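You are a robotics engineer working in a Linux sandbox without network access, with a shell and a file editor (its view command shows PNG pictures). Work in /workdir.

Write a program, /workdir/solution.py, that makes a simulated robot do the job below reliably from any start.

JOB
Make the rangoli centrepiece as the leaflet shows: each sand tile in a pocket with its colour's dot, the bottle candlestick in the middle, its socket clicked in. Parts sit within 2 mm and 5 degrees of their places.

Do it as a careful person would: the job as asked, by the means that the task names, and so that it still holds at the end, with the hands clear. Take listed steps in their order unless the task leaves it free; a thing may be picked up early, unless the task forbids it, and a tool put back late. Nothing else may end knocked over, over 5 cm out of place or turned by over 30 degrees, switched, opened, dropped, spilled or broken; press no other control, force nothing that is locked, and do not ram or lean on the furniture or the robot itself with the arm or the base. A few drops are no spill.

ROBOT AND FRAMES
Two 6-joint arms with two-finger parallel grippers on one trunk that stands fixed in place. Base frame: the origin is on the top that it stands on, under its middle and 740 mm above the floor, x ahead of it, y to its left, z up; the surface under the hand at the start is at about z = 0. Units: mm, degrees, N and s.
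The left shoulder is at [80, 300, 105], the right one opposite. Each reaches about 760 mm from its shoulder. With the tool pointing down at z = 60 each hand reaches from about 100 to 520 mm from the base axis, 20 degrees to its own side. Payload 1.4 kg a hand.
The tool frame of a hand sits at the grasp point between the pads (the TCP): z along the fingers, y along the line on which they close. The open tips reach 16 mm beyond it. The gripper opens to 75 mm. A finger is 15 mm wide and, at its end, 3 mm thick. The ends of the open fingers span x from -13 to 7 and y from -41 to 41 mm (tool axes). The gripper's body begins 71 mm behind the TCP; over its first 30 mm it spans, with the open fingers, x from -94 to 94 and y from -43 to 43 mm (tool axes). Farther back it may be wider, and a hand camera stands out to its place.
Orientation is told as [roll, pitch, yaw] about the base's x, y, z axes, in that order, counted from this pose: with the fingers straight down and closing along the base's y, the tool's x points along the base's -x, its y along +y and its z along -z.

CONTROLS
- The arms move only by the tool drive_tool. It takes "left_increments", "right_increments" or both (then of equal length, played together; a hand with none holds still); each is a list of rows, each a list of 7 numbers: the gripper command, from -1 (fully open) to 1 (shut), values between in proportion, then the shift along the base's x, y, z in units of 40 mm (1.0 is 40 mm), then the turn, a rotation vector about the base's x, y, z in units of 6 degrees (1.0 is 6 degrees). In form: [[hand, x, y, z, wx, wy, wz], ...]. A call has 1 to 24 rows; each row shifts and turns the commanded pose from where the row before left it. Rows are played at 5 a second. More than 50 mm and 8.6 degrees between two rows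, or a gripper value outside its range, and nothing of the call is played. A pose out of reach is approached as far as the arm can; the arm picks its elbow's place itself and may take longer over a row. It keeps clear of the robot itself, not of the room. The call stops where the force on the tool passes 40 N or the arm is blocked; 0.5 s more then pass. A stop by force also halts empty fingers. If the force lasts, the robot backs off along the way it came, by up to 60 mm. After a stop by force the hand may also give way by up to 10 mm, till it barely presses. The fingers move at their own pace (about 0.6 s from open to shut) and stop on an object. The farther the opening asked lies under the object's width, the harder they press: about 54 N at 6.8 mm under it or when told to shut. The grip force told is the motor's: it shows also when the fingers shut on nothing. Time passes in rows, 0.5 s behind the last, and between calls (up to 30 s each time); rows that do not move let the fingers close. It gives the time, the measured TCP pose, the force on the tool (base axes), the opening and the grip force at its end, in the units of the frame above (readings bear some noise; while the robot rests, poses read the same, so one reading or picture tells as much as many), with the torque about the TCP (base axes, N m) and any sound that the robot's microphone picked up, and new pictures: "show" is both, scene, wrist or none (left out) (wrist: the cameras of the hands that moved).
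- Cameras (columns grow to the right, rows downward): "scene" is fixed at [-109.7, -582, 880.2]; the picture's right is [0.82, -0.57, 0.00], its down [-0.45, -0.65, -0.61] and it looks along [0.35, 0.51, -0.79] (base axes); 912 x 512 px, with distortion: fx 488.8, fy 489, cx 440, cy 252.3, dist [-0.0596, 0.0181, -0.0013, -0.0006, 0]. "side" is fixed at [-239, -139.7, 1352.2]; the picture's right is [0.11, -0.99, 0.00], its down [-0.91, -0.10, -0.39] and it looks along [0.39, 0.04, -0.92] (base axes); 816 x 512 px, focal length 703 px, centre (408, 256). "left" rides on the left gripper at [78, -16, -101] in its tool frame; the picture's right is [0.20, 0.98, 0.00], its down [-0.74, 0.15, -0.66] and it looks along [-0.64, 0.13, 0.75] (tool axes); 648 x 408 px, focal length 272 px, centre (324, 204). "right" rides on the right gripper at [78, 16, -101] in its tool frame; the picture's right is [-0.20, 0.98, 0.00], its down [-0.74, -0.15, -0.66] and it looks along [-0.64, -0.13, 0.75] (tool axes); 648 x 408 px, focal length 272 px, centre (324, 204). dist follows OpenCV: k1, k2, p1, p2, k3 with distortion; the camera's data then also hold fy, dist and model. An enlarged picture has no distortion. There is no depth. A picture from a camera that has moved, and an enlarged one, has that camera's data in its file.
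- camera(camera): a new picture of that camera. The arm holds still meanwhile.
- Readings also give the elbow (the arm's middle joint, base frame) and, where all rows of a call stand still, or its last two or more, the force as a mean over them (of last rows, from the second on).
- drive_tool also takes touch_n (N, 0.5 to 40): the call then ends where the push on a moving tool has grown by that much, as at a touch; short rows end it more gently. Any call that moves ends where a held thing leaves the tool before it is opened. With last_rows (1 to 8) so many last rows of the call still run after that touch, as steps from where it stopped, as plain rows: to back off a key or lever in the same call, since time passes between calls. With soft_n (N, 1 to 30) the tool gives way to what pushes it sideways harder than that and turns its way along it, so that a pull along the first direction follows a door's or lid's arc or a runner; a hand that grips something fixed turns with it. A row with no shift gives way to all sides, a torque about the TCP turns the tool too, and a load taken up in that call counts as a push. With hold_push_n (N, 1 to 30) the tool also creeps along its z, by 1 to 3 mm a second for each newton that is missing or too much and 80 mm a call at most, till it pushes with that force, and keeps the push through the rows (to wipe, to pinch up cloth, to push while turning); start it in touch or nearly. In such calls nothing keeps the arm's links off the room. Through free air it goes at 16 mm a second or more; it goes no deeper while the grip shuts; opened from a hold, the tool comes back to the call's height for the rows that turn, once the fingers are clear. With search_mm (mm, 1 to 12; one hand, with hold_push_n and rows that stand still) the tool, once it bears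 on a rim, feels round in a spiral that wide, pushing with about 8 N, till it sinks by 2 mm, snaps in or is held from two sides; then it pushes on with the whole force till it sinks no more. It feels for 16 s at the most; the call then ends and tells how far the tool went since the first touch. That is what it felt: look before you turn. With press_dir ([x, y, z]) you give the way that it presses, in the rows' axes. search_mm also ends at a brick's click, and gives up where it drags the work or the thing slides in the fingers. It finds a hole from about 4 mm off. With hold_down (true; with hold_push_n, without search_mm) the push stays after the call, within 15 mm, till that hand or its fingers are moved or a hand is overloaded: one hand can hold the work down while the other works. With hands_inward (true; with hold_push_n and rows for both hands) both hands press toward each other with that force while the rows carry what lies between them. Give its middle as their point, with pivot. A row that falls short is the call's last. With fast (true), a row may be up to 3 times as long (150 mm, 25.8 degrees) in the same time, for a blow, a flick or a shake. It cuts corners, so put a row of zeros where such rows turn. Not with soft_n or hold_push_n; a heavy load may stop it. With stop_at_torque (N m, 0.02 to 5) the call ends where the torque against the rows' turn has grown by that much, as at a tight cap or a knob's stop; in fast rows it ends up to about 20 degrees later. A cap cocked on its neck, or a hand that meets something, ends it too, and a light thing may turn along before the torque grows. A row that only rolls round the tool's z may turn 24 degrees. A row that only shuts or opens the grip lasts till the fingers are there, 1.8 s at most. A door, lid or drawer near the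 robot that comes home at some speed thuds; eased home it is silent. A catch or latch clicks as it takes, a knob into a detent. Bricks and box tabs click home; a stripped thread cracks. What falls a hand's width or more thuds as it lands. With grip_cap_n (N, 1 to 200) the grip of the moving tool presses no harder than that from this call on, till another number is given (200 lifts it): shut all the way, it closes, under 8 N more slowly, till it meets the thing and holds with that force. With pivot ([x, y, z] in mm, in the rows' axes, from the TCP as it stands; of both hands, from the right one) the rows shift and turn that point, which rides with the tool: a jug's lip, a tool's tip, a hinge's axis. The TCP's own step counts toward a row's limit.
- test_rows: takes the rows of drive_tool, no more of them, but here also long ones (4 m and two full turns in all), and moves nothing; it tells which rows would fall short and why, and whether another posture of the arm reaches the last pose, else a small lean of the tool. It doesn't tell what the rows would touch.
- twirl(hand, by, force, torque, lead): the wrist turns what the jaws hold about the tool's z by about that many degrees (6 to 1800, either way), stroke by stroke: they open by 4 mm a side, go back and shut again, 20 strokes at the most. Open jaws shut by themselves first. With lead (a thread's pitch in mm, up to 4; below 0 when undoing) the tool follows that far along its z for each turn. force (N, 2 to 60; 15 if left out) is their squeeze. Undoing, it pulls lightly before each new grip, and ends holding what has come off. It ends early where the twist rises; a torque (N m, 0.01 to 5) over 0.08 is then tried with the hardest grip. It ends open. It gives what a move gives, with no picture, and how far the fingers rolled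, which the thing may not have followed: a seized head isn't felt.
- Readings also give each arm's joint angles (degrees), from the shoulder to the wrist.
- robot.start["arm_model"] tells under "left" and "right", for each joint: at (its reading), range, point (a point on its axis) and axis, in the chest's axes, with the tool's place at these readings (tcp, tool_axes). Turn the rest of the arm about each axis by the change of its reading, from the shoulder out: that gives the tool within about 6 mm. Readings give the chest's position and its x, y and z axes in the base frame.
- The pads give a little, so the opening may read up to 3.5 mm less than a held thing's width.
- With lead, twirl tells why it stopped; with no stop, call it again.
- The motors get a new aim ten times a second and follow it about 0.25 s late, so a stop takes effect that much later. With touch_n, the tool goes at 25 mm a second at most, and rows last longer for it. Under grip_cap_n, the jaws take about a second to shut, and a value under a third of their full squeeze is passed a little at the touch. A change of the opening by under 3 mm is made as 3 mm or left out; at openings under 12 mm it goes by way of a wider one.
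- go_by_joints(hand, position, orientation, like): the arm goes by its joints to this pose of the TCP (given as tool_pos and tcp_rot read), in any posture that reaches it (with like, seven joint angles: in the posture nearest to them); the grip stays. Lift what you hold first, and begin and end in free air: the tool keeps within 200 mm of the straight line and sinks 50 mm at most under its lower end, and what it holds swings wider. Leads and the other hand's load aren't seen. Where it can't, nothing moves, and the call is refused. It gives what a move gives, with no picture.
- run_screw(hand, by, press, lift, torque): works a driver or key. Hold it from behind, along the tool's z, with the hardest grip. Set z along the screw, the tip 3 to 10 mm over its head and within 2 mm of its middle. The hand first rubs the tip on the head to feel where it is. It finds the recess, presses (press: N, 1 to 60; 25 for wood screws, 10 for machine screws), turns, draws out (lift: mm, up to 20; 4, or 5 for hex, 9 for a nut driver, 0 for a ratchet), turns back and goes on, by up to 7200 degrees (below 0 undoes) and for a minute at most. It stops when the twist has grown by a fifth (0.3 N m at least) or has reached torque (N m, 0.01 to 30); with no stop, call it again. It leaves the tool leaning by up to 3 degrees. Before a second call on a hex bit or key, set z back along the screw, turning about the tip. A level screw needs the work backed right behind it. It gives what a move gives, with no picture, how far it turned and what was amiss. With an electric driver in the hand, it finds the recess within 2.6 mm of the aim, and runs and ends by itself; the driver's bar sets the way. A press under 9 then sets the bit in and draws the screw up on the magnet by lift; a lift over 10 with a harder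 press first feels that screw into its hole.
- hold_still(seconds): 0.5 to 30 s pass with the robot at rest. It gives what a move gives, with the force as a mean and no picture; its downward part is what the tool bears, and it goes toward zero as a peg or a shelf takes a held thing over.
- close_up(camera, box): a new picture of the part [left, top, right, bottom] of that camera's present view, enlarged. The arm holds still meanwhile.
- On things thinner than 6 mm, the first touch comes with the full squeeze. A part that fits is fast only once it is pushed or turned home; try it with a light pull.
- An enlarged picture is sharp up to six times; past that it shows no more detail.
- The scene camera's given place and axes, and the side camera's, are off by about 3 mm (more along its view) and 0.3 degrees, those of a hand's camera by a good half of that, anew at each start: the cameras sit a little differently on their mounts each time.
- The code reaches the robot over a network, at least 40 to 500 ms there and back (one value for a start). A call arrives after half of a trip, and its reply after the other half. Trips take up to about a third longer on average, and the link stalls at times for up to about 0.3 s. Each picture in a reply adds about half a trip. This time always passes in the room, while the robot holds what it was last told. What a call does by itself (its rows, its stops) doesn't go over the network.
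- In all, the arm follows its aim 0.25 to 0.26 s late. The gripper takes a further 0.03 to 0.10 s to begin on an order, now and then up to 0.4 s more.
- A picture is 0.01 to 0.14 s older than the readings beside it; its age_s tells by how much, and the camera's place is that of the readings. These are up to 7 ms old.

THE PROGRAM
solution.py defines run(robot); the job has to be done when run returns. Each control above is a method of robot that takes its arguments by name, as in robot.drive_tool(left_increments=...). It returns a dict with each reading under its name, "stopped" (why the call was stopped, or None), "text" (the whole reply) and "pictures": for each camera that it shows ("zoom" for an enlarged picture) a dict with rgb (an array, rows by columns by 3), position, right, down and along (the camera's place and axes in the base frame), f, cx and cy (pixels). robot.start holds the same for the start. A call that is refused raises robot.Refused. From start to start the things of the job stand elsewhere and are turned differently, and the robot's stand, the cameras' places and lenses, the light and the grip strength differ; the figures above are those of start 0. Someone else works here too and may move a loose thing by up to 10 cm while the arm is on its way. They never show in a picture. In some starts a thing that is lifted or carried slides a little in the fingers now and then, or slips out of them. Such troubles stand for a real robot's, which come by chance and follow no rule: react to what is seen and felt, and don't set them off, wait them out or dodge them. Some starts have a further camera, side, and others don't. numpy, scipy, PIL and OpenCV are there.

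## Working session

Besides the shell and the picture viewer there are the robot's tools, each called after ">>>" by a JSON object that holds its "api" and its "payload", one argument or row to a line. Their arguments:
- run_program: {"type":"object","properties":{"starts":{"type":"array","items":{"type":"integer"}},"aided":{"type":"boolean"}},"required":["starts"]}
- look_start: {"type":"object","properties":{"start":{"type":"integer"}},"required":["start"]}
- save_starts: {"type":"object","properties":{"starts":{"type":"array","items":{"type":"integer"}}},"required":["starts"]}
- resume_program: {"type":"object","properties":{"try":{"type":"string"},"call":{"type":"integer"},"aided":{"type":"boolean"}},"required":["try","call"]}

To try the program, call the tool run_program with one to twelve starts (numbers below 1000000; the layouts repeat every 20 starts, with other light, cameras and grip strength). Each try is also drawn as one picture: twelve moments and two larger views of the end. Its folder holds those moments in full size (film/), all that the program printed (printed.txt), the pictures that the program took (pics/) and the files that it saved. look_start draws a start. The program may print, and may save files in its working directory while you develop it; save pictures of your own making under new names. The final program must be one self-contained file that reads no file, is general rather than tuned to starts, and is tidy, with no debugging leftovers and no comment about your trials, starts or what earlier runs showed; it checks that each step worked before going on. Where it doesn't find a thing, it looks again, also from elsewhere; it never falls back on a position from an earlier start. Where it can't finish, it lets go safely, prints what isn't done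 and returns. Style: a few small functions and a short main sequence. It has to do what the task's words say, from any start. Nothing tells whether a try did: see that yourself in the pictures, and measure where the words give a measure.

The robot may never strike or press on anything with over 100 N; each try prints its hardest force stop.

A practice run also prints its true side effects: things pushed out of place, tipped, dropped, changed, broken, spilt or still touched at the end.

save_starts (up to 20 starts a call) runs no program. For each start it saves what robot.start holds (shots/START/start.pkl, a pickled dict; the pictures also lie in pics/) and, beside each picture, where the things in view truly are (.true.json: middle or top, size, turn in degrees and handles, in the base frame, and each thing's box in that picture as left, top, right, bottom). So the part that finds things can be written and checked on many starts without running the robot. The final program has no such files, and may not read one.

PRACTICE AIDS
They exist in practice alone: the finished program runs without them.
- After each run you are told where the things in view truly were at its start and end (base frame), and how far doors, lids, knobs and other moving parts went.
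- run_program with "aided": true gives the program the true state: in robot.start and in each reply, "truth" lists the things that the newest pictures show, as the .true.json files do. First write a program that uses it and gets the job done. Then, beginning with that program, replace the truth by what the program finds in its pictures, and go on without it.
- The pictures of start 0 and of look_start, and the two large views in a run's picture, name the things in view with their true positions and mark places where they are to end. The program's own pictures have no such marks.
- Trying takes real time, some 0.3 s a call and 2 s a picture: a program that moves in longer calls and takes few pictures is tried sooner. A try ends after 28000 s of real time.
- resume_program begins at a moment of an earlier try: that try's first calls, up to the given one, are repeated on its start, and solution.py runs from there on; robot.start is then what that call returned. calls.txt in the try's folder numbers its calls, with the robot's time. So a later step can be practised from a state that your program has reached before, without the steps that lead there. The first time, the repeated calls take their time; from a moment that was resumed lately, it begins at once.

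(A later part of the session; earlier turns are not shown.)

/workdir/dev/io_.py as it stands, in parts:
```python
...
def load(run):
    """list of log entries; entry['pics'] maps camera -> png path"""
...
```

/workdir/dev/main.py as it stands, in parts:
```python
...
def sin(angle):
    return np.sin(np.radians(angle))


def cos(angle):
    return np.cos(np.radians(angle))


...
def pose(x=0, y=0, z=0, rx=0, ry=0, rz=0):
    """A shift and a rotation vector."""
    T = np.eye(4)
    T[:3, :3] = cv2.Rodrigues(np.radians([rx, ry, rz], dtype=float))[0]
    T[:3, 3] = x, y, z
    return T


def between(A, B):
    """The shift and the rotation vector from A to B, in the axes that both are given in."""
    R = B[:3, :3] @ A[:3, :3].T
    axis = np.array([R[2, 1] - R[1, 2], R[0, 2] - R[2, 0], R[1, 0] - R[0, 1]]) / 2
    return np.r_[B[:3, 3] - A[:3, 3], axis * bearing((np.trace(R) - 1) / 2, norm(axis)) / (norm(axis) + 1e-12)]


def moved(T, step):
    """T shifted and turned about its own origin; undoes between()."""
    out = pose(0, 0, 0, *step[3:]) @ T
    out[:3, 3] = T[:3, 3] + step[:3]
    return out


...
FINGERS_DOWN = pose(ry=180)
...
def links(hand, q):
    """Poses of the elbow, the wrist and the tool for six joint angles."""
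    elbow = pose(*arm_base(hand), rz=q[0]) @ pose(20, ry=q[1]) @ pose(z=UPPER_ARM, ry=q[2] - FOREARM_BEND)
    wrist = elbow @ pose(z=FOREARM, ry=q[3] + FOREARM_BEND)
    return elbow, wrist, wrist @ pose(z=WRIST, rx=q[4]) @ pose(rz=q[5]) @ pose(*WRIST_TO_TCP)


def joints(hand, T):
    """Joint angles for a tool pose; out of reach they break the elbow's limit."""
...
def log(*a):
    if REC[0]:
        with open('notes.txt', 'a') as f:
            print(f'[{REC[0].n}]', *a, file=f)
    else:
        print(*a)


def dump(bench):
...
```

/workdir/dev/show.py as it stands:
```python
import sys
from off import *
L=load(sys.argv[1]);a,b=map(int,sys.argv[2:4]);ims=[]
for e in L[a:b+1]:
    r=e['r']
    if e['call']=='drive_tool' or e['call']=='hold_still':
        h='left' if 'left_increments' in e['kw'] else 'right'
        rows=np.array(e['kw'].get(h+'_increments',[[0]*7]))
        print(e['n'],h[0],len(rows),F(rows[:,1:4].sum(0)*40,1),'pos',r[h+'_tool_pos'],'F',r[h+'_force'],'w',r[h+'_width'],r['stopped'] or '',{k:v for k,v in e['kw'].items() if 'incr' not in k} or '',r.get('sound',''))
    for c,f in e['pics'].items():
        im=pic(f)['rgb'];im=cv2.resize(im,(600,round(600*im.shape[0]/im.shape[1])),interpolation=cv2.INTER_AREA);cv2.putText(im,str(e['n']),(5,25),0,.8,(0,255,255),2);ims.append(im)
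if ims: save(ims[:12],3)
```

View /workdir/v/a.png

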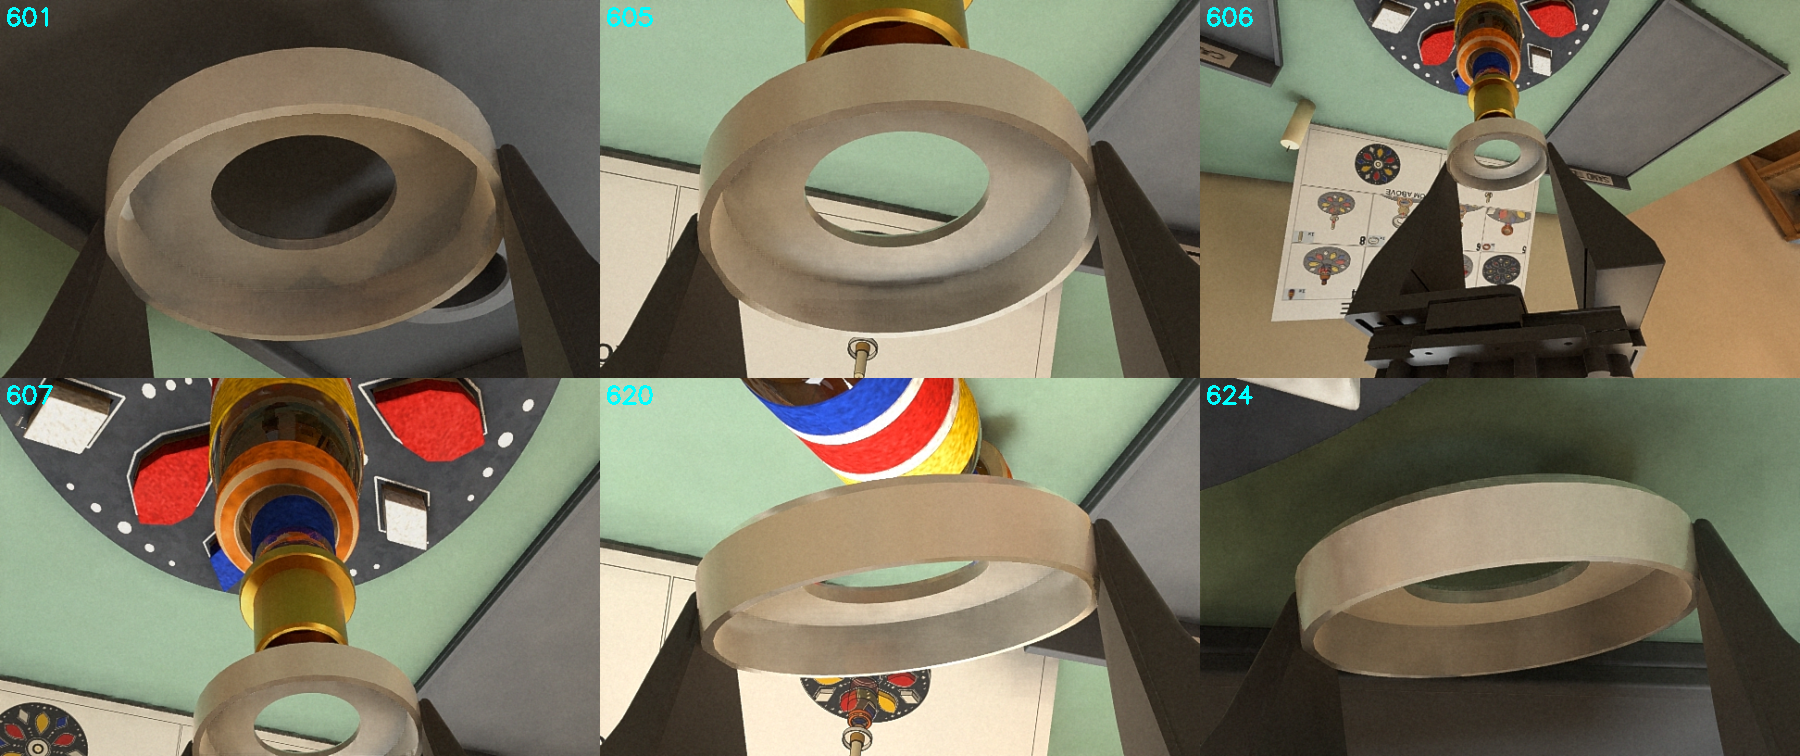

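```bash
cd /workdir/dev; cat > t58.py <<'E'
from off import *
import re,kin
rows=[]
for run in sorted(os.listdir('../runs')):
    f=f'../runs/{run}/notes.txt'
    if not os.path.exists(f) or int(run[:3])<17: continue
    L={e['n']:e for e in (json.loads(l) for l in open(f'../runs/{run}/log.jsonl'))}
    kind=None
    for line in open(f):
        m=re.match(r'\[(\d+)\] MOVE (.*?) (left|right) .*-> (\w+)',line)
        if m: kind,hand,home=m[2],m[3],m[4]=='home';continue
        if 'TROUBLE' in line: kind=None
        if kind not in('ring','socket','dish','candle') or not home: continue
        m=re.match(r'\[(\d+)\]  (over|down) (\[.*?\])',line)
        if not m: continue
        n=int(m[1]);v=np.array(eval(m[3]));r=L[n]['r']
        if m[2]=='over': v0=v;k=0;q=kin.joints(hand,r);continue
        k+=1
        _,w,t=links(hand,q);d=t[:3,3]-w[:3,3];u=np.array([cos(q[0]),sin(q[0])]);s=np.array([-u[1],u[0]])
        rows.append((kind,run,k,d[:2]@u,d[:2]@s,q[4],(v-v0)[:2]@u,(v-v0)[:2]@s,v[2],r[hand+'_force'][2],'snap' in line))
for kind in('ring','socket','dish','candle'):
    print(kind)
    for r in sorted([r for r in rows if r[0]==kind and r[2]==1],key=lambda r:r[3]): print('  %s %d lever %.0f %.0f q5 %.0f | rad %.1f tan %.1f z %.1f F %.1f %s'%r[1:])
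import pickle;pickle.dump(rows,open('press_rows.pkl','wb'))
E
python t58.py > t58.txt; python - <<'E'
import pickle,numpy as np
R=pickle.load(open('/workdir/dev/press_rows.pkl','rb'))
for kind in('ring','socket','dish','candle'):
    A=np.array([r[3:10] for r in R if r[0]==kind and r[2]==1])
    for lo,hi in((-200,-40),(-40,-10),(-10,20),(20,55),(55,90),(90,200)):
        B=A[(A[:,0]>=lo)&(A[:,0]<hi)]
        if len(B): print(kind,lo,hi,len(B),'rad mean %.1f sd %.1f min %.1f max %.1f | tan sd %.1f | z %.1f F %.1f'%(B[:,3].mean(),B[:,3].std(),B[:,3].min(),B[:,3].max(),B[:,4].std(),B[:,5].mean(),B[:,6].mean()))
print(sorted([(round(np.hypot(r[6],r[7]),1),)+tuple(np.round(r[3:10],1).tolist())+r[:3] for r in R])[-14:])
E
```

```text
ring -10 20 15 rad mean -0.1 sd 0.7 min -1.2 max 1.3 | tan sd 1.5 | z -0.8 F 8.4
ring 20 55 22 rad mean -0.3 sd 0.4 min -1.0 max 1.0 | tan sd 0.4 | z -1.1 F 9.1
ring 55 90 1 rad mean -0.2 sd 0.0 min -0.2 max -0.2 | tan sd 0.0 | z -0.1 F 10.0
socket 20 55 28 rad mean 0.6 sd 0.5 min -0.6 max 1.9 | tan sd 0.5 | z -0.1 F 11.2
socket 55 90 8 rad mean 1.0 sd 0.7 min -0.1 max 2.1 | tan sd 0.4 | z 0.4 F 9.8
dish 20 55 27 rad mean -0.1 sd 2.7 min -1.6 max 13.3 | tan sd 0.4 | z -0.3 F 10.6
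dish 55 90 8 rad mean 0.6 sd 1.5 min -1.0 max 4.3 | tan sd 0.5 | z -0.1 F 9.3
dish 90 200 1 rad mean 4.1 sd 0.0 min 4.1 max 4.1 | tan sd 0.0 | z 1.0 F 9.4
candle 55 90 26 rad mean 0.7 sd 1.2 min -0.7 max 4.3 | tan sd 0.4 | z -1.1 F 7.8
candle 90 200 9 rad mean 0.8 sd 1.1 min -1.6 max 2.4 | tan sd 0.5 | z -1.7 F 6.6
[(np.float64(2.4), 56.6, 4.3, 0.4, 2.4, -0.6, -2.9, 17.5, 'socket', '026_start1036', 4), (np.float64(2.4), 109.1, 4.2, -2.1, 2.4, 0.2, -0.8, 6.1, 'candle', '026_start1065', 1), (np.float64(2.8), 11.4, 113.3, -26.7, 1.3, 2.6, 0.1, 5.2, 'ring', '026_start30', 1), (np.float64(2.8), 61.7, 6.5, -3.1, 2.7, 0.3, -2.9, 16.4, 'socket', '019_start26', 4), (np.float64(2.8), 66.5, -9.3, 6.7, 2.8, -0.4, -0.3, 13.6, 'socket', '026_start22', 3), (np.float64(3.1), 66.5, -9.3, 6.7, 3.0, -0.5, 0.5, 11.1, 'socket', '026_start22', 2), (np.float64(3.3), 88.9, -7.3, 3.6, 3.2, 0.7, -0.4, 7.3, 'candle', '017_start10', 1), (np.float64(3.7), 92.4, 0.5, -0.0, 3.7, 0.2, 0.9, 10.7, 'dish', '018_start37', 2), (np.float64(4.1), 92.4, 0.5, -0.0, 4.1, 0.3, 1.0, 9.4, 'dish', '018_start37', 1), (np.float64(4.4), 11.9, 115.4, -27.6, 1.3, 4.2, 3.0, 8.4, 'ring', '026_start30', 1), (np.float64(4.4), 67.9, 1.0, -0.8, 4.3, -0.4, 0.9, 10.3, 'dish', '026_start22', 1), (np.float64(4.4), 89.7, 0.0, -0.7, 4.3, -0.6, 0.2, 10.7, 'candle', '019_start27', 1), (np.float64(8.4), 23.6, -4.1, 2.4, 8.4, -0.3, 2.1, 12.4, 'dish', '026_start30', 2), (np.float64(13.4), 23.6, -4.1, 2.4, 13.3, 0.8, 2.3, 8.2, 'dish', '026_start30', 1)]
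```

```bash
cd /workdir/dev; cat > t59.py <<'E'
from off import *
import sys
def rd(r,h):
    roll,pitch,yaw=r[h+'_tcp_rot'];return pose(*r[h+'_tool_pos'],rz=yaw)@pose(ry=pitch)@pose(rx=roll)@FINGERS_DOWN
def show(run,ns,h):
    L={e['n']:e for e in (json.loads(l) for l in open(f'../runs/{run}/log.jsonl'))}
    for n in ns:
        e=L[n];T=rd(L[n-1]['r'],h)
        for row in e['kw'][h+'_increments']: T=moved(T,np.array(row[1:])*[40,40,40,6,6,6])
        qc,q=joints(h,T),joints(h,rd(e['r'],h))
        f=np.array(e['r'][h+'_force']);t=np.array(e['r'][h+'_torque'])
        J=np.array([between(links(h,q)[2],links(h,q+d*.01)[2])/.01 for d in np.eye(6)])
        tau=J[:,:3]@f*57.3/1000+J[:,3:]@t
        print(run,n,'dq',q-qc,'tau',tau,'off',between(T,rd(e['r'],h)))
show('026_start30',range(608,620),'right')
E
python t59.py; grep -n -B3 -A3 "down" ../runs/026_start22/notes.txt | tail -40; grep -n -A22 "MOVE ring" ../runs/026_start30/notes.txt | cut -c1-170;  grep -n -A16 "MOVE socket" ../runs/026_start30/notes.txt | cut -c1-170
```

```text
158-[503]  slate [1.24, -0.5, 0.03, 0.06, -0.03, -0.26]
159-[508]  over [0.37, -0.26, 8.69, 0.04, -0.05, 0.11]
160:[509]  down [-0.67, 0.15, -0.81, 0.25, -0.01, 0.16] [3.7, 3.4, 6.3] 
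161-[514]  seat [0.16, -0.32, -0.67, -0.29, 0.46, -0.1] 0.85 True
162-[514] MOVE ring right [331, -273, 6] -> home [374, -52, 122] 5.0 5 [3, -2, 129, 40, -13, -40] [37, 19, 78, 65, -1, -2]
163-[517]  at [-0.82, -0.06, -0.41, -0.03, 0.1, -0.02] 0.96
--
168-[529]  slate [0.82, -0.3, -0.22, 0.01, 0.04, -0.12]
169-[530]  bottle [0.14, -0.23, 0.02, -0.11, 0.16, 0.0] 0.85
170-[532]  over [-0.1, 0.5, 45.12, -0.27, 0.19, -0.07]
171:[533]  down [-0.49, 0.11, -0.95, -0.02, 0.03, 0.02] [1.6, 0.8, 6.4] 
172-[538]  seat [0.39, -0.34, -0.35, 0.08, 0.27, 0.01] 0.81 True
173-[538] MOVE socket right [420, -429, 6] -> home [374, -52, 152] 3.7 6 [-24, 14, 109, 37, -16, -35] [37, 13, 77, 64, -1, -2]
174-[540] gone socket [420, -429, 6]
--
182-[554]  slate [1.13, -0.67, -0.13, -0.03, -0.03, -0.32]
183-[555]  bottle [1.06, -0.75, -0.97, -0.22, 0.16, 0.0] 0.66
184-[561]  over [-0.33, -0.41, 15.07, 0.01, -0.04, -0.01]
185:[562]  down [0.8, 0.35, 0.99, 0.7, -0.71, 0.02] [-0.1, 1.6, 9.6] 
186:[563]  down [2.35, 1.11, 0.52, 1.06, -1.31, -0.02] [-1.1, 1.5, 11.1] 
187:[564]  down [2.09, 1.05, -0.27, 1.42, -1.69, -0.05] [-1.2, 0.3, 13.6] 
188:[565]  down [1.09, 0.13, -1.03, 1.5, -1.88, 0.01] [-4.2, -3.0, 14.8] snap
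189-[570]  seat [0.6, 0.64, -0.12, -0.48, 0.99, -0.02] 0.8 True
190-[570] MOVE dish right [312, -396, 6] -> home [374, -52, 168] 5.8 6 [-13, -4, 132, 40, 26, 60] [37, 12, 78, 63, -1, -2]
191-[573]  at [0.68, 0.6, 0.2, -0.09, 0.05, 0.01] 0.8
--
196-[585]  slate [0.33, -0.05, -0.48, -0.09, -0.13, -0.26]
197-[586]  bottle [0.46, -0.59, 0.08, -0.06, 0.38, 0.0] 0.78
198-[590]  over [0.27, -0.03, 25.56, -0.04, -0.17, 0.06]
199:[591]  down [3.96, 2.28, 0.88, 0.9, -1.31, 0.04] [-0.2, 0.9, 10.3] 
200-[596]  seat [0.22, 0.24, 0.05, 0.0, -0.03, 0.02] 0.75 True
201-[596] MOVE candle right [300, -339, 6] -> home [374, -52, 170] 4.2 7 [-3, -27, 141, 36, 16, 24] [37, 9, 74, 64, -2, -2]
202-[599]  at [-0.02, 0.95, 0.04, -0.06, 0.18, -0.05] 0.9
--
207-[608]  slate False
208-[609]  bottle [1.03, -0.02, -0.94, -0.06, 0.08, -0.0] 0.84
209-[613]  over [-0.5, 0.38, 22.7, 0.12, 0.07, 0.16]
210:[614]  down [1.05, 0.03, -1.22, 0.55, -0.33, 0.02] [0.5, 0.5, 6.5] 
211-[619]  seat [-0.23, 0.15, -1.05, 0.13, -0.28, 0.02] 0.66 False
212-[635] cpu 108.193578586
171:[524] MOVE ring right [241, -314, 6] -> home [274, -112, 122] 8.0 0 [-22, 20, 118, 72, -11, 21] [15, -8, 119, 68, -27, 101]
172-[527]  at [-2.36, -4.25, 1.18, 0.02, -0.03, 0.06] 0.98
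173-[534]  grasp [-0.84, 0.53, 0.0, -0.03, 0.27, -0.13]
174-[535]  width 43.6
175-[537]  held [0.35, 0.23, 0.75, 0.01, 0.19, 0.04] 0.97
176-[540]  held [-0.07, 0.03, 0.06, -0.11, -0.0, -0.12] 0.98
177-[541]  slate [0.92, -1.62, -0.52, -0.14, -0.0, -0.35]
178-[542]  bottle [0.1, 0.78, -2.19, 0.54, 0.01, 0.0] 0.6
179-[545]  over [-0.23, 0.0, 44.99, -0.0, 0.21, 0.01]
180-[546]  down [-0.03, 4.39, 2.99, 1.98, 0.37, 0.05] [1.8, -1.6, 8.4] 
181-[547]  down [0.17, 1.59, 1.97, 2.34, 0.37, -0.12] [1.4, -2.9, 8.9] 
182-[550]  held [0.01, 0.02, -0.02, -0.07, -0.05, -0.02] 0.98
183-[551]  slate [-0.15, -0.95, -0.19, -0.24, -0.09, -0.12]
184-[552]  bottle [-0.26, -1.19, 0.08, -0.33, 0.31, -0.0] 0.55
185-[559]  over [0.18, -0.17, 44.77, 0.04, 0.04, -0.02]
186-[560]  down [0.76, 2.62, 0.1, 1.25, -0.04, 0.02] [0.1, -0.8, 5.2] 
187-[565]  seat [1.83, -0.8, 0.19, 1.19, 0.17, 0.04] 0.93 True
188-[565] MOVE socket right [213, -406, 6] -> home [274, -112, 152] 3.2 5 [-33, -26, 144, 49, 11, 27] [40, -4, 94, 74, 2, 4]
189-[568]  at [-1.0, -2.29, 1.83, -0.02, -0.02, 0.16] 0.82
190-[571]  grasp [0.1, 0.06, -0.48, 0.07, -0.04, 0.08]
191-[572]  width 24.5
192-[574]  held [-1.6, 0.01, 0.12, 0.45, 0.2, -0.49] 0.76
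193-[577]  held [-0.05, -0.02, 0.09, 0.06, 0.04, -0.08] 0.77
188:[565] MOVE socket right [213, -406, 6] -> home [274, -112, 152] 3.2 5 [-33, -26, 144, 49, 11, 27] [40, -4, 94, 74, 2, 4]
189-[568]  at [-1.0, -2.29, 1.83, -0.02, -0.02, 0.16] 0.82
190-[571]  grasp [0.1, 0.06, -0.48, 0.07, -0.04, 0.08]
191-[572]  width 24.5
192-[574]  held [-1.6, 0.01, 0.12, 0.45, 0.2, -0.49] 0.76
193-[577]  held [-0.05, -0.02, 0.09, 0.06, 0.04, -0.08] 0.77
194-[578]  slate [1.55, -0.83, 0.16, 0.04, 0.04, -0.36]
195-[579]  bottle [0.15, -0.22, -0.03, -0.08, 0.28, 0.0] 0.79
196-[586]  over [0.17, -0.12, 14.49, 0.01, -0.0, 0.05]
197-[587]  down [0.17, 0.86, -0.32, 0.64, -0.39, 0.16] [0.2, -0.4, 12.5] 
198-[588]  down [-0.33, 0.36, -1.24, 0.76, -0.56, 0.2] [-0.1, 1.2, 15.8] snap
199-[593]  seat [0.97, -0.01, -0.42, -0.24, 0.5, -0.03] 0.84 True
200-[593] MOVE dish right [329, -462, 6] -> home [274, -112, 168] 5.3 5 [-32, 5, 124, 35, 1, -2] [40, -4, 95, 73, 2, 4]
201-[596]  at [-1.12, -1.16, 2.98, -0.27, -0.14, -0.0] 0.85
202-[598]  grasp [0.49, 0.22, -0.01, 0.3, 0.36, 0.06]
203-[599]  width 54.7
204-[601]  held [-0.71, 0.71, 0.04, 0.06, 0.01, -0.09] 0.76Traceback (most recent call last):
  File "/workdir/dev/t59.py", line 15, in <module>
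    show('026_start30',range(608,620),'right')
    ~~~~^^^^^^^^^^^^^^^^^^^^^^^^^^^^^^^^^^^^^^
  File "/workdir/dev/t59.py", line 8, in show
    e=L[n];T=rd(L[n-1]['r'],h)
             ~~^^^^^^^^^^^^^^^
  File "/workdir/dev/t59.py", line 4, in rd
    roll,pitch,yaw=r[h+'_tcp_rot'];return pose(*r[h+'_tool_pos'],rz=yaw)@pose(ry=pitch)@pose(rx=roll)@FINGERS_DOWN
                   ~^^^^^^^^^^^^^^
KeyError: 'right_tcp_rot'
```

```bash
cd /workdir/dev; sed -i 's/e=L\[n\];T=rd(L\[n-1\]\[.r.\],h)/e=L[n];T=rd([L[k]["r"] for k in range(n) if h+"_tcp_rot" in L[k]["r"]][-1],h)/' t59.py; cat >> t59.py <<'E'
show('026_start30',[545,546,547,559,560,586,587,588],'right')
show('026_start22',[561,562,563,564,565,590,591],'right')
E
python t59.py
```

```text
026_start30 608 dq [ 0.04  0.19 -0.08  0.12 -0.12  0.2 ] tau [ 0.15 -0.05 -0.1  -0.01 -0.06  0.05] off [-0.37  0.61 -0.55 -0.01  0.28 -0.12]
026_start30 609 dq [-0.12 -0.03  0.22 -0.04 -0.16 -0.13] tau [ 0.33 -0.31 -0.72 -0.42 -0.15  0.05] off [-0.26 -0.46 -0.88 -0.01  0.19  0.06]
026_start30 610 dq [ 0.28 -0.03  0.16 -0.18  0.26  0.04] tau [-0.18 -0.17 -0.73 -0.53  0.1  -0.01] off [-0.18  0.65 -0.53 -0.16 -0.19  0.17]
026_start30 611 dq [ 0.01  0.04 -0.1  -0.07  0.18 -0.02] tau [-0.37  0.35  0.8   0.46  0.17 -0.06] off [ 0.78  0.04  0.33 -0.05 -0.21 -0.02]
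026_start30 612 dq [-0.22  0.06 -0.09 -0.   -0.25 -0.08] tau [ 0.34  0.04  0.51  0.47 -0.23  0.06] off [ 0.54 -0.07  0.12  0.19  0.12 -0.08]
026_start30 613 dq [ 0.06 -0.06 -0.09  0.1  -0.1   0.03] tau [-0.03  0.29  0.67  0.38  0.03 -0.06] off [-0.57  0.29  0.62  0.11  0.02  0.06]
026_start30 614 dq [-0.06 -0.24  0.46 -0.07 -0.12 -0.02] tau [ 0.01 -0.24 -0.65 -0.41  0.01  0.06] off [-1.15 -0.82 -1.03 -0.    0.19 -0.01]
026_start30 615 dq [ 0.3   0.21 -0.34  0.05  0.43  0.11] tau [-0.21  0.44  1.03  0.53  0.1  -0.06] off [ 0.7   0.91  0.62 -0.25 -0.3   0.07]
026_start30 616 dq [ 0.06 -0.41 -0.38 -2.7   0.08  0.64] tau [-0.4  -2.51 -2.18 -0.05  0.24  0.  ] off [ 9.1   8.1   5.15  2.31 -2.65 -0.58]
026_start30 617 dq [-0.29  0.03 -0.26 -0.88 -0.05 -0.4 ] tau [ 0.43 -3.43 -4.16 -1.19 -0.2   0.12] off [ 4.52  1.65  1.8   0.62 -0.91  0.1 ]
026_start30 618 dq [ 0.2   0.17  0.96  3.18 -0.03  0.  ] tau [-0.11  0.91  1.64  0.63  0.1  -0.03] off [-12.9   -9.1   -7.2   -2.68   3.37   0.2 ]
026_start30 619 dq [-0.3  -0.07 -0.05  0.2  -0.34 -0.37] tau [ 0.03  0.37  0.5   0.12 -0.01  0.03] off [-0.24 -1.11  0.43  0.12  0.21  0.15]
026_start30 545 dq [-0.02  0.13 -0.1   0.19 -0.06 -0.03] tau [-0.24  0.15 -0.57 -0.53 -0.08  0.09] off [-0.18  0.01  0.04  0.01  0.22  0.01]
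026_start30 546 dq [-0.08 -0.3  -0.34  0.21 -1.96  0.08] tau [-0.63 -1.85 -2.52 -0.37 -0.64  0.03] off [-0.3   4.    6.69  2.    0.09 -0.1 ]
026_start30 547 dq [-0.11 -0.18 -0.    0.05 -0.39  0.12] tau [-0.85 -1.96 -2.48 -0.23 -0.64  0.03] off [-0.02  0.37  1.5   0.4   0.02 -0.2 ]
026_start30 559 dq [ 0.07  0.01  0.01  0.01 -0.04 -0.03] tau [-0.04  0.06  0.26  0.09  0.19 -0.06] off [-0.29  0.31 -0.04  0.03  0.03  0.1 ]
026_start30 560 dq [-0.05 -0.29 -0.1  -0.07 -1.14  0.07] tau [-0.17 -1.15 -1.32 -0.02 -0.47 -0.01] off [ 0.    2.4   3.87  1.21 -0.12 -0.09]
026_start30 586 dq [ 0.01 -0.04  0.19 -0.13 -0.01 -0.01] tau [-0.14 -0.25 -0.61 -0.31  0.1  -0.01] off [-0.1   0.01 -0.66 -0.    0.02  0.02]
026_start30 587 dq [-0.1  -0.49 -0.26  0.04 -0.25 -0.02] tau [-0.11 -3.15 -3.39 -0.32  0.11 -0.04] off [-0.1   0.2   3.39  0.63 -0.42 -0.02]
026_start30 588 dq [ 0.04 -0.19 -0.16  0.15  0.03  0.04] tau [ 0.24 -3.65 -4.19 -0.35 -0.08  0.05] off [-0.38 -0.1   1.5   0.11 -0.17 -0.  ]
026_start22 561 dq [ 0.04 -0.1   0.1  -0.04  0.   -0.02] tau [ 0.26  0.33  0.7   0.52 -0.16  0.01] off [-0.37 -0.01  0.1   0.01 -0.03  0.05]
026_start22 562 dq [-0.1  -0.51 -0.25 -0.21 -0.14 -0.03] tau [ 0.5  -3.39 -3.1  -0.79 -0.13  0.07] off [ 0.9   0.3   4.87  0.69 -0.68 -0.02]
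026_start22 563 dq [ 0.07 -0.17 -0.03 -0.5   0.1  -0.02] tau [ 0.73 -3.99 -3.41 -0.69 -0.26  0.09] off [ 1.36  1.34  1.9   0.36 -0.61  0.05]
026_start22 564 dq [-0.04 -0.16 -0.02 -0.35 -0.05 -0.01] tau [ 0.35 -4.93 -4.05 -0.66 -0.07  0.06] off [ 1.05  0.68  1.6   0.36 -0.39 -0.  ]
026_start22 565 dq [ 0.   -0.08 -0.23  0.11 -0.   -0.11] tau [ 0.05 -5.62 -3.58  0.35  0.12 -0.07] off [ 0.17  0.03  1.7   0.08 -0.18  0.1 ]
026_start22 590 dq [ 0.02  0.   -0.07  0.02  0.07 -0.06] tau [-0.2  -0.27 -0.36 -0.19  0.05 -0.02] off [ 0.15 -0.02  0.34 -0.04 -0.1   0.04]
026_start22 591 dq [-0.12 -0.32 -0.27 -0.92 -0.05  0.01] tau [ 0.3  -3.75 -3.32 -0.8  -0.16  0.08] off [ 3.7   2.    4.66  0.94 -1.17 -0.1 ]
```

```bash
cd /workdir/dev; grep -n -A14 "MOVE bottle" ../runs/026_start1098/notes.txt | cut -c1-170; python show.py 026_start1098 366 380; python - <<'E'
from off import *
L=load('026_start1098')
for n in (372,373,374,375):
    print(n,L[n]['call'],[l for l in L[n]['r'].get('text','').split('\n') if not l.startswith('chest')][:30] if n==374 else '')
E
cat ../runs/026_start1098/printed.txt; ls ../runs/026_start1098 | head -60 | tr '\n' ' '
```

```text
122:[364] MOVE bottle right [364, -248, 6] -> home [232, -19, 14] 2.4 4 [9, 9, 89, 72, -1, -6] [57, 14, 81, 74, -1, -3]
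123-[367]  at [0.49, 0.09, -0.26, -0.07, 0.1, 0.03] 0.79
124-[369]  grasp [0.56, -0.33, -0.04, 0.08, -0.02, -0.23]
125-[370]  width 24.8
126-[372]  held [0.36, 0.24, -0.21, -0.37, 0.08, 0.29] 0.83
127-[374] TROUBLE the right arm was stopped: stopped in row 4 (right hand): the held thing left the tool; the commanded pose is now the measured one 
128-[375] SLIPPED bottle [365, -205, 74] 
129-[375] search ['bottle'] [365, -205, 74]
130-[378] search ['bottle'] [359, -205, 74]
131:[381] MOVE bottle right [360, -253, 6] -> home [232, -19, 14] 2.5 4 [8, 8, 91, 71, 1, 7] [57, 14, 81, 75, 1, 11]
132-[385]  at [1.55, 0.24, 0.2, 0.04, 0.1, -0.05] 0.81
133-[387]  grasp [0.25, -0.72, 0.12, 0.05, -0.2, -0.2]
134-[388]  width 25.1
135-[390]  held [0.46, -0.09, -0.19, -0.45, -0.11, 0.29] 0.82
136-[393]  held [0.16, 0.04, 0.03, -0.06, 0.11, 0.14] 0.84
137-[394]  slate [1.38, 0.21, -0.16, 0.03, -0.05, -0.09]
138-[397]  over [-0.78, -0.17, 8.69, -0.03, 0.16, 0.2]
139-[398]  down [-0.32, -0.36, -0.73, 0.26, -0.11, 0.11] [-0.4, 1.1, 5.8] 
140-[403]  seat [0.27, -0.52, -0.19, -0.12, 0.19, 0.01] 0.78 True
141-[403] MOVE ring right [495, -339, 0] -> home [232, -19, 122] 4.5 5 [-6, 30, 90, 39, -2, -6] [57, 3, 97, 59, -1, -3]
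142-[407]  at [0.77, 1.87, 0.56, 0.0, 0.02, -0.05] 0.96
143-[412]  grasp [-0.16, 0.61, -0.44, 0.12, 0.04, 0.16]
144-[413]  width 44.3
145-[415]  held [-0.26, 0.18, -0.41, -0.01, -0.1, 0.03] 0.9
368 r 4 [5.8, 0.5, -21.7] pos [366.0, -252.4, 158.4] F [0.6, 0.1, 1.1] w 41.3   
369 r 4 [2.2, 1.2, -14.3] pos [368.6, -250.5, 144.1] F [0.1, -0.7, 1.8] w 41.3   
370 r 2 [0.0, 0.0, 0.0] pos [368.5, -250.9, 143.6] F [-1.8, -0.6, -0.4] w 24.8   
371 r 6 [0.0, 0.0, 18.0] pos [368.9, -251.0, 161.1] F [-3.1, -0.3, -3.2] w 24.8   
373 r 3 [0.0, 0.0, 0.3] pos [368.9, -250.9, 161.1] F [-2.3, 0.3, -1.9] w 24.8   
374 r 19 [-130.7, 232.4, 16.8] pos [349.0, -213.2, 210.8] F [0.2, 0.1, 0.1] w 0.0 stopped in row 4 (right hand): the held thing left the tool; the commanded pose is now the measured one  
375 r 2 [0.0, 0.0, 0.0] pos [349.0, -213.2, 210.8] F [0.2, -0.3, 0.1] w 0.0   
376 r 24 [31.3, -44.5, 4.4] pos [379.3, -258.2, 215.1] F [-0.3, -0.7, 2.0] w 0.0   
377 r 1 [0.0, 0.0, 0.0] pos [379.3, -258.2, 215.1] F [-0.7, -0.8, 0.8] w 0.0   
379 r 24 [-78.6, 25.8, -2.6] pos [301.1, -231.9, 213.2] F [-0.6, -1.5, -0.6] w 0.0   
380 r 21 [40.8, 68.1, 19.0] pos [341.9, -165.5, 231.1] F [0.0, 0.2, 1.0] w 0.0   
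372 close_up 
373 drive_tool 
374 drive_tool ['time_s: 703.5', 'left_tool_pos: [136.4, 375.5, 218.9]', 'left_tcp_rot: [0.4, -39.8, 44.7]', 'left_force: [0.0, 0.2, -0.5]', 'left_torque: [0.01, -0.01, 0.0]', 'left_width: 34.6', 'left_grip_force: 0.0', 'left_joint angles: [-43.0, -54.6, 0.0, 114.8, 80.1, 91.5, 1.3]', 'left_elbow: [-83.1, 167.0, 258.1]', 'right_tool_pos: [349.0, -213.2, 210.8]', 'right_tcp_rot: [-0.9, -19.3, 22.6]', 'right_force: [0.2, 0.1, 0.1]', 'right_torque: [0.03, -0.01, 0.02]', 'right_width: 0.0', 'right_grip_force: 29.9', 'right_joint angles: [17.0, 1.2, 0.0, 83.3, 76.2, 89.0, -5.3]', 'right_elbow: [83.8, -292.9, 368.9]', "right joints allow a turn about the tool's z of: [130.0, -120.0]", 'stopped in row 4 (right hand): the held thing left the tool; the commanded pose is now the measured one']
375 drive_tool 
Trouble: the right arm was stopped: stopped in row 4 (right hand): the held thing left the tool; the commanded pose is now the measured one
bench114.pkl bench138.pkl bench162.pkl bench184.pkl bench204.pkl bench222.pkl bench244.pkl bench263.pkl bench281.pkl bench300.pkl bench318.pkl bench341.pkl bench364.pkl bench374.pkl bench381.pkl bench403.pkl bench434.pkl bench461.pkl bench483.pkl bench511.pkl bench92.pkl calls.txt film film.png log.jsonl notes.txt pics printed.txt solution.py 
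```

```bash
cd /workdir/dev; cat held.py; python - <<'E'
import os,re,numpy as np
for run in sorted(os.listdir('../runs')):
    f=f'../runs/{run}/notes.txt'
    if not os.path.exists(f) or int(run[:3])<12: continue
    kind=None;k=0
    for line in open(f):
        m=re.match(r'\[(\d+)\] MOVE (.*?) (left|right) .*-> (\w+)',line)
        if m: kind=m[2];k=0;continue
        if 'SLIP' in line or 'left the' in line: print(run,line.strip()[:150])
        m=re.match(r'\[(\d+)\]  held (\[.*?\]) (.*)',line)
        if m:
            v=np.array(eval(m[2]));k+=1
            if np.abs(v[:3]).max()>3.3 or np.abs(v[3:5]).max()>4: print(run,kind,k,line.strip())
E
```

```text
import re,glob,ast,numpy as np,sys
for f in sorted(glob.glob(f'/workdir/runs/{sys.argv[1]}_*/notes.txt')):
    kind=''
    for l in open(f):
        if 'MOVE' in l: kind=' '.join(l.split()[2:4])
        m=re.match(r'\[(\d+)\]\s+held (\[.*\]) (.*)',l)
        if m:
            v=np.array(ast.literal_eval(m[2]))
            if np.linalg.norm(v[:3])>2.5 or abs(v[3:]).max()>4 or float(m[3])<.6: print(f.split('/')[-2],m[1],kind,v.round(1),m[3])
012_start0 white diamond 1 [372]  held [25.42, -0.62, -29.94, -3.41, -8.14, -0.59] 0.63
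012_start0 white diamond 2 [385]  held [-20.59, 4.44, 23.61, 7.05, -4.48, 4.12] 0.84
012_start0 white diamond 4 [399]  held [-5.09, 2.58, 6.81, -2.73, 0.8, -1.74] 0.91
012_start1 blue diamond 1 [477]  held [4.66, 0.61, -1.06, -1.54, 5.55, 0.44] 1.0
012_start10 yellow petal 1 [270]  held [-2.25, -1.98, 4.21, 6.22, -0.64, -0.05] 0.93
012_start10 blue diamond 1 [316]  held [1.66, 0.04, -0.99, -1.79, 5.83, -3.21] 0.89
012_start10 white diamond 4 [442]  held [-5.36, 1.17, 7.71, 2.01, -3.47, 2.62] 0.7
012_start11 blue diamond 1 [277]  held [2.13, -1.21, -4.24, 3.35, 1.19, 1.68] 0.75
012_start11 white diamond 1 [347]  held [-4.14, -2.83, 4.66, 7.39, -1.78, 0.19] 0.88
012_start12 yellow petal 1 [315]  held [-2.25, 1.0, 3.84, -3.16, -0.04, -1.27] 0.85
012_start12 white diamond 1 [456]  held [3.09, -0.43, -3.61, -2.63, 3.02, 1.05] 0.79
012_start12 white diamond 2 [472]  held [3.04, -0.19, -4.36, -0.53, 1.71, 0.55] 0.72
012_start12 white diamond 4 [501]  held [-5.84, 0.38, 8.22, 2.49, -4.82, -1.58] 0.68
012_start12 white diamond 1 [532]  held [1.19, 0.58, -2.25, 0.73, 4.29, 0.26] 0.85
012_start13 blue diamond 1 [463]  held [1.88, -0.25, -0.25, -1.76, 4.07, -1.12] 0.85
012_start2 white diamond 1 [446]  held [-4.03, 2.2, 10.41, 1.77, -16.73, 0.85] 0.75
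012_start4 white diamond 2 [406]  held [-3.25, 0.13, -10.06, -1.42, -11.83, -2.29] 0.96
012_start6 yellow petal 1 [392]  held [-4.53, 1.13, 5.36, -2.23, -0.53, -1.56] 0.89
012_start6 white diamond 1 [414]  held [-2.75, -0.22, 3.73, 1.43, -0.67, -0.95] 0.84
012_start6 blue diamond 1 [484]  held [1.17, -0.88, -0.31, -1.71, 5.97, -3.33] 0.76
012_start6 white diamond 1 [668]  held [-0.16, 0.02, 4.27, -1.46, -1.18, -0.43] 0.74
012_start6 white diamond 1 [719]  held [-3.02, 1.59, 4.03, -3.37, -2.9, 0.47] 0.79
012_start6 white diamond 1 [758]  held [-2.37, -1.88, 4.19, 3.35, 0.12, -0.23] 0.72
012_start7 yellow petal 1 [205]  held [-2.9, 2.18, 4.33, -8.24, 4.81, -0.08] 0.92
012_start7 blue diamond 1 [346]  held [0.99, 0.33, -2.17, 0.77, 4.24, 2.58] 0.77
018_start24 blue diamond 1 [458]  held [-4.62, 0.22, -1.65, -0.19, -3.54, 0.03] -0.03
018_start34 white diamond 1 [524]  held [6.33, -0.23, 0.09, -0.18, -3.34, 0.2] -0.12
019_start21 bottle 2 [432]  held [-0.43, -0.85, -4.76, -0.06, 3.4, 0.2] 0.29
019_start21 bottle 4 [442]  held [-7.98, -0.94, 17.2, -0.13, -5.4, -1.02] 0.64
019_start22 white diamond 1 [563]  held [6.36, -0.23, 1.35, -0.06, -1.4, -0.69] 0.08
019_start30 ring 1 [447]  held [4.68, -0.03, 3.58, 0.19, -0.01, -0.34] -0.05
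019_start30 [448] SLIPPED ring [273, -114, 183]
019_start31 [451] TROUBLE the right arm was stopped: stopped in row 4 (right hand): the held thing left the tool; the commanded pose is now the measured one
019_start31 [452] SLIPPED bottle [331, -299, 68]
026_start1045 dish 1 [480]  held [-0.47, -6.2, 0.98, -0.11, -0.12, -0.56] 0.59
026_start1098 [374] TROUBLE the right arm was stopped: stopped in row 4 (right hand): the held thing left the tool; the commanded pose is now the measured one
026_start1098 [375] SLIPPED bottle [365, -205, 74]
```

```bash
cd /workdir/dev; grep -A24 "MOVE bottle" ../runs/019_start31/notes.txt | cut -c1-170 | head -50; python show.py 019_start31 445 456; echo; grep -A22 "MOVE bottle" ../runs/019_start21/notes.txt | cut -c1-170 | head -30; ls ../runs | tr '\n' ' '; grep -l "left the tool" ../runs/*/printed.txt ../runs/*/calls.txt ../runs/*/log.jsonl
```

```text
[440] MOVE bottle right [318, -340, 6] -> home [229, -96, 14] 2.5 4 [-10, -1, 101, 73, 2, 6] [48, 0, 97, 75, 1, 4]
[445]  at [0.26, -1.39, -0.34, -0.12, 0.14, -0.62] 0.8
[448]  grasp [-0.05, -0.06, -0.09, 0.02, 0.09, -0.16]
[449]  width 24.7
[451] TROUBLE the right arm was stopped: stopped in row 4 (right hand): the held thing left the tool; the commanded pose is now the measured one
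[452] SLIPPED bottle [331, -299, 68] 
[452] search ['bottle'] [331, -299, 68]
[454] search ['bottle'] [358, -272, 68]
[456] search ['bottle'] [350, -362, 68]
[459] MOVE bottle right [314, -339, 6] -> home [229, -96, 14] 2.6 4 [-9, -2, 102, 73, 0, -8] [49, 0, 97, 75, -1, -10]
[462]  at [0.69, 0.03, -0.34, -0.17, 0.16, -0.06] 0.8
[465]  grasp [0.46, -0.07, 0.34, -0.16, 0.14, 0.02]
[466]  width 25.1
[469]  held [0.19, -0.03, 0.18, -0.28, 0.18, 0.22] 0.84
[470]  slate [0.81, 0.45, -0.06, 0.08, -0.04, -0.12]
[473]  over [0.34, 0.25, 8.84, -0.03, -0.08, -0.19]
[474]  down [0.1, -0.24, -0.87, -0.04, -0.08, -0.19] [1.8, 3.0, 11.4] 
[479]  at [-0.83, 0.07, -0.17, -0.09, 0.14, 1.05] 0.82
[479] MOVE ring right [166, -342, 6] -> home [229, -96, 122] 6.8 0 [-26, 11, 130, 71, -1, 4] [22, -12, 121, 69, -27, 99]
[482]  at [-0.03, -1.82, 0.42, 0.03, -0.0, -0.06] 0.98
[485]  grasp [-0.38, 0.41, -0.07, 0.07, 0.07, 0.12]
[486]  width 43.7
[489]  held [0.26, -0.11, -0.11, -0.1, 0.08, -0.11] 0.98
[490]  slate [0.3, -0.12, -0.14, -0.01, -0.04, -0.06]
[491]  bottle [-0.7, -1.32, -0.62, -0.27, 0.28, -0.0] 0.62
[497]  over [-0.21, 0.5, 44.98, 0.05, 0.06, -0.19]
[498]  down [-0.96, 2.59, 0.26, 1.19, -0.02, -0.05] [1.1, -0.2, 6.4] 
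[503]  at [0.43, 0.88, 0.67, 0.01, -0.0, -0.01] 0.94
[503] MOVE socket right [423, -425, 0] -> home [229, -96, 152] 3.0 5 [-20, 18, 103, 41, 0, -4] [49, -8, 97, 73, 2, 5]
[507]  at [2.81, -1.1, 0.44, -0.05, 0.07, -0.03] 0.79
[510]  grasp [0.27, -0.58, 0.43, -0.12, -0.52, -0.03]
[511]  width 24.7
[515]  held [-0.61, -0.9, 0.32, -0.22, 0.77, 0.25] 0.76
[516]  slate [0.35, 0.27, 0.06, -0.0, 0.07, -0.05]
446 r 4 [4.8, -4.1, -21.9] pos [308.3, -345.5, 155.9] F [1.1, 0.4, 1.4] w 41.0   
447 r 4 [2.1, -0.1, -13.2] pos [311.0, -345.7, 143.3] F [-0.2, -0.4, 1.5] w 41.0   
448 r 3 [-0.4, 0.3, -0.4] pos [310.4, -345.3, 142.6] F [1.5, -1.1, 0.9] w 41.0   
449 r 2 [0.0, 0.0, 0.0] pos [311.2, -345.1, 141.5] F [2.5, -1.1, 1.9] w 24.7   
450 r 6 [0.0, 0.0, 18.0] pos [311.8, -344.8, 159.0] F [-2.3, 0.1, -2.5] w 24.7   
451 r 18 [-79.4, 239.8, 16.0] pos [303.6, -304.3, 200.7] F [1.9, 1.0, 2.2] w 0.0 stopped in row 4 (right hand): the held thing left the tool; the commanded pose is now the measured one  
452 r 2 [0.0, 0.0, 0.0] pos [303.6, -304.1, 200.7] F [-0.7, 0.3, -0.4] w 0.0   
453 r 22 [12.6, -36.1, 7.0] pos [316.8, -341.1, 207.5] F [-0.6, 1.8, -0.6] w 0.0   
455 r 8 [14.9, -11.8, 4.5] pos [330.9, -353.6, 211.1] F [-0.6, -0.4, 0.6] w 0.0   

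[412] MOVE bottle right [491, -401, 0] -> home [243, -112, 14] 2.7 5 [-12, 31, 62, 67, 0, 5] [46, -10, 107, 63, 0, 7]
[417]  at [0.41, -0.24, -0.33, 0.03, 0.26, -0.13] 0.8
[424]  grasp [0.03, -0.23, -0.2, -0.04, -0.01, -0.06]
[425]  width 24.8
[429]  held [0.36, 0.03, 0.03, -0.57, 1.83, 0.72] 0.19
[429] TROUBLE the bottle cannot be made out in the fingers
[432]  held [-0.43, -0.85, -4.76, -0.06, 3.4, 0.2] 0.29
[434] TROUBLE the right arm does not get to its place
[437]  held [1.04, 0.38, -2.04, -0.7, -0.03, 0.91] 0.15
[439] TROUBLE the right arm does not get to its place
[442]  held [-7.98, -0.94, 17.2, -0.13, -5.4, -1.02] 0.64
[444] TROUBLE the right arm does not get to its place
[447]  held [-3.03, 0.21, 0.73, -0.14, -1.17, -0.16] 0.83
[448]  over [-1.64, 0.79, 5.33, 0.02, 0.38, 0.06]
[449]  down [-4.03, -1.7, -0.85, -0.13, 0.52, -0.02] [3.7, 2.5, 8.4] 
[454]  at [-3.51, -0.72, -0.39, -0.14, 0.12, 0.71] 0.8
[454] MOVE bottle right [372, 7, 0] -> home [243, -112, 14] 2.7 5 [45, 30, 63, 67, -4, -4] [45, -10, 107, 63, -6, -8]
[457]  at [-0.59, -0.75, -0.35, -0.07, 0.13, 0.25] 0.8
[463]  grasp [-0.12, 0.62, -0.28, 0.12, 0.02, -0.08]
[464]  width 24.8
[467]  held [0.36, 0.05, -0.57, 0.17, 0.13, 0.11] 0.84
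[468]  slate [0.43, 0.53, 0.23, 0.07, -0.04, 0.02]
[472]  over [-0.29, 0.49, 9.45, 0.07, 0.12, 0.07]
[473]  down [1.0, 1.9, -1.95, 0.49, -0.31, 0.1] [-0.5, -0.5, 14.0] 
[478]  at [-0.17, 0.46, -0.09, -0.16, 0.2, 0.67] 0.81
[478] MOVE ring right [260, -365, 6] -> home [243, -112, 122] 3.7 4 [-19, -9, 135, 45, 4, 29] [46, -1, 101, 70, -1, 7]
[481]  at [1.46, -0.59, 0.31, 0.05, 0.04, 0.08] 0.94
[487]  grasp [0.4, 0.29, -0.32, 0.04, 0.24, -0.01]
[488]  width 44.4
[491]  held [-0.56, 0.21, -0.19, -0.02, -0.06, 0.06] 0.84
002_start0 003_start0 004_start0 005_start0 006_start0 007_start1 007_start12 007_start13 007_start17 007_start2 007_start4 007_start7 007_start8 008_start0 009_start0 009_start12 009_start17 009_start4 009_start7 009_start8 010_start0 011_start0 011_start12 011_start17 011_start4 011_start7 011_start8 012_start0 012_start1 012_start10 012_start11 012_start12 012_start13 012_start2 012_start4 012_start5 012_start6 012_start7 012_start9 013_start0 014_start0 015_start0 016_start17 017_start10 017_start11 017_start12 017_start14 017_start15 017_start4 017_start5 017_start8 018_start24 018_start25 018_start32 018_start34 018_start36 018_start37 018_start38 018_start39 019_start20 019_start21 019_start22 019_start26 019_start27 019_start28 019_start29 019_start30 019_start31 019_start33 019_start35 025_start41 025_start42 026_start1012 026_start1036 026_start1045 026_start1047 026_start1058 026_start1062 026_start1065 026_start1079 026_start1098 026_start22 026_start28 026_start30 ../runs/026_start1098/printed.txt
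../runs/019_start31/log.jsonl
../runs/026_start1098/log.jsonl
```

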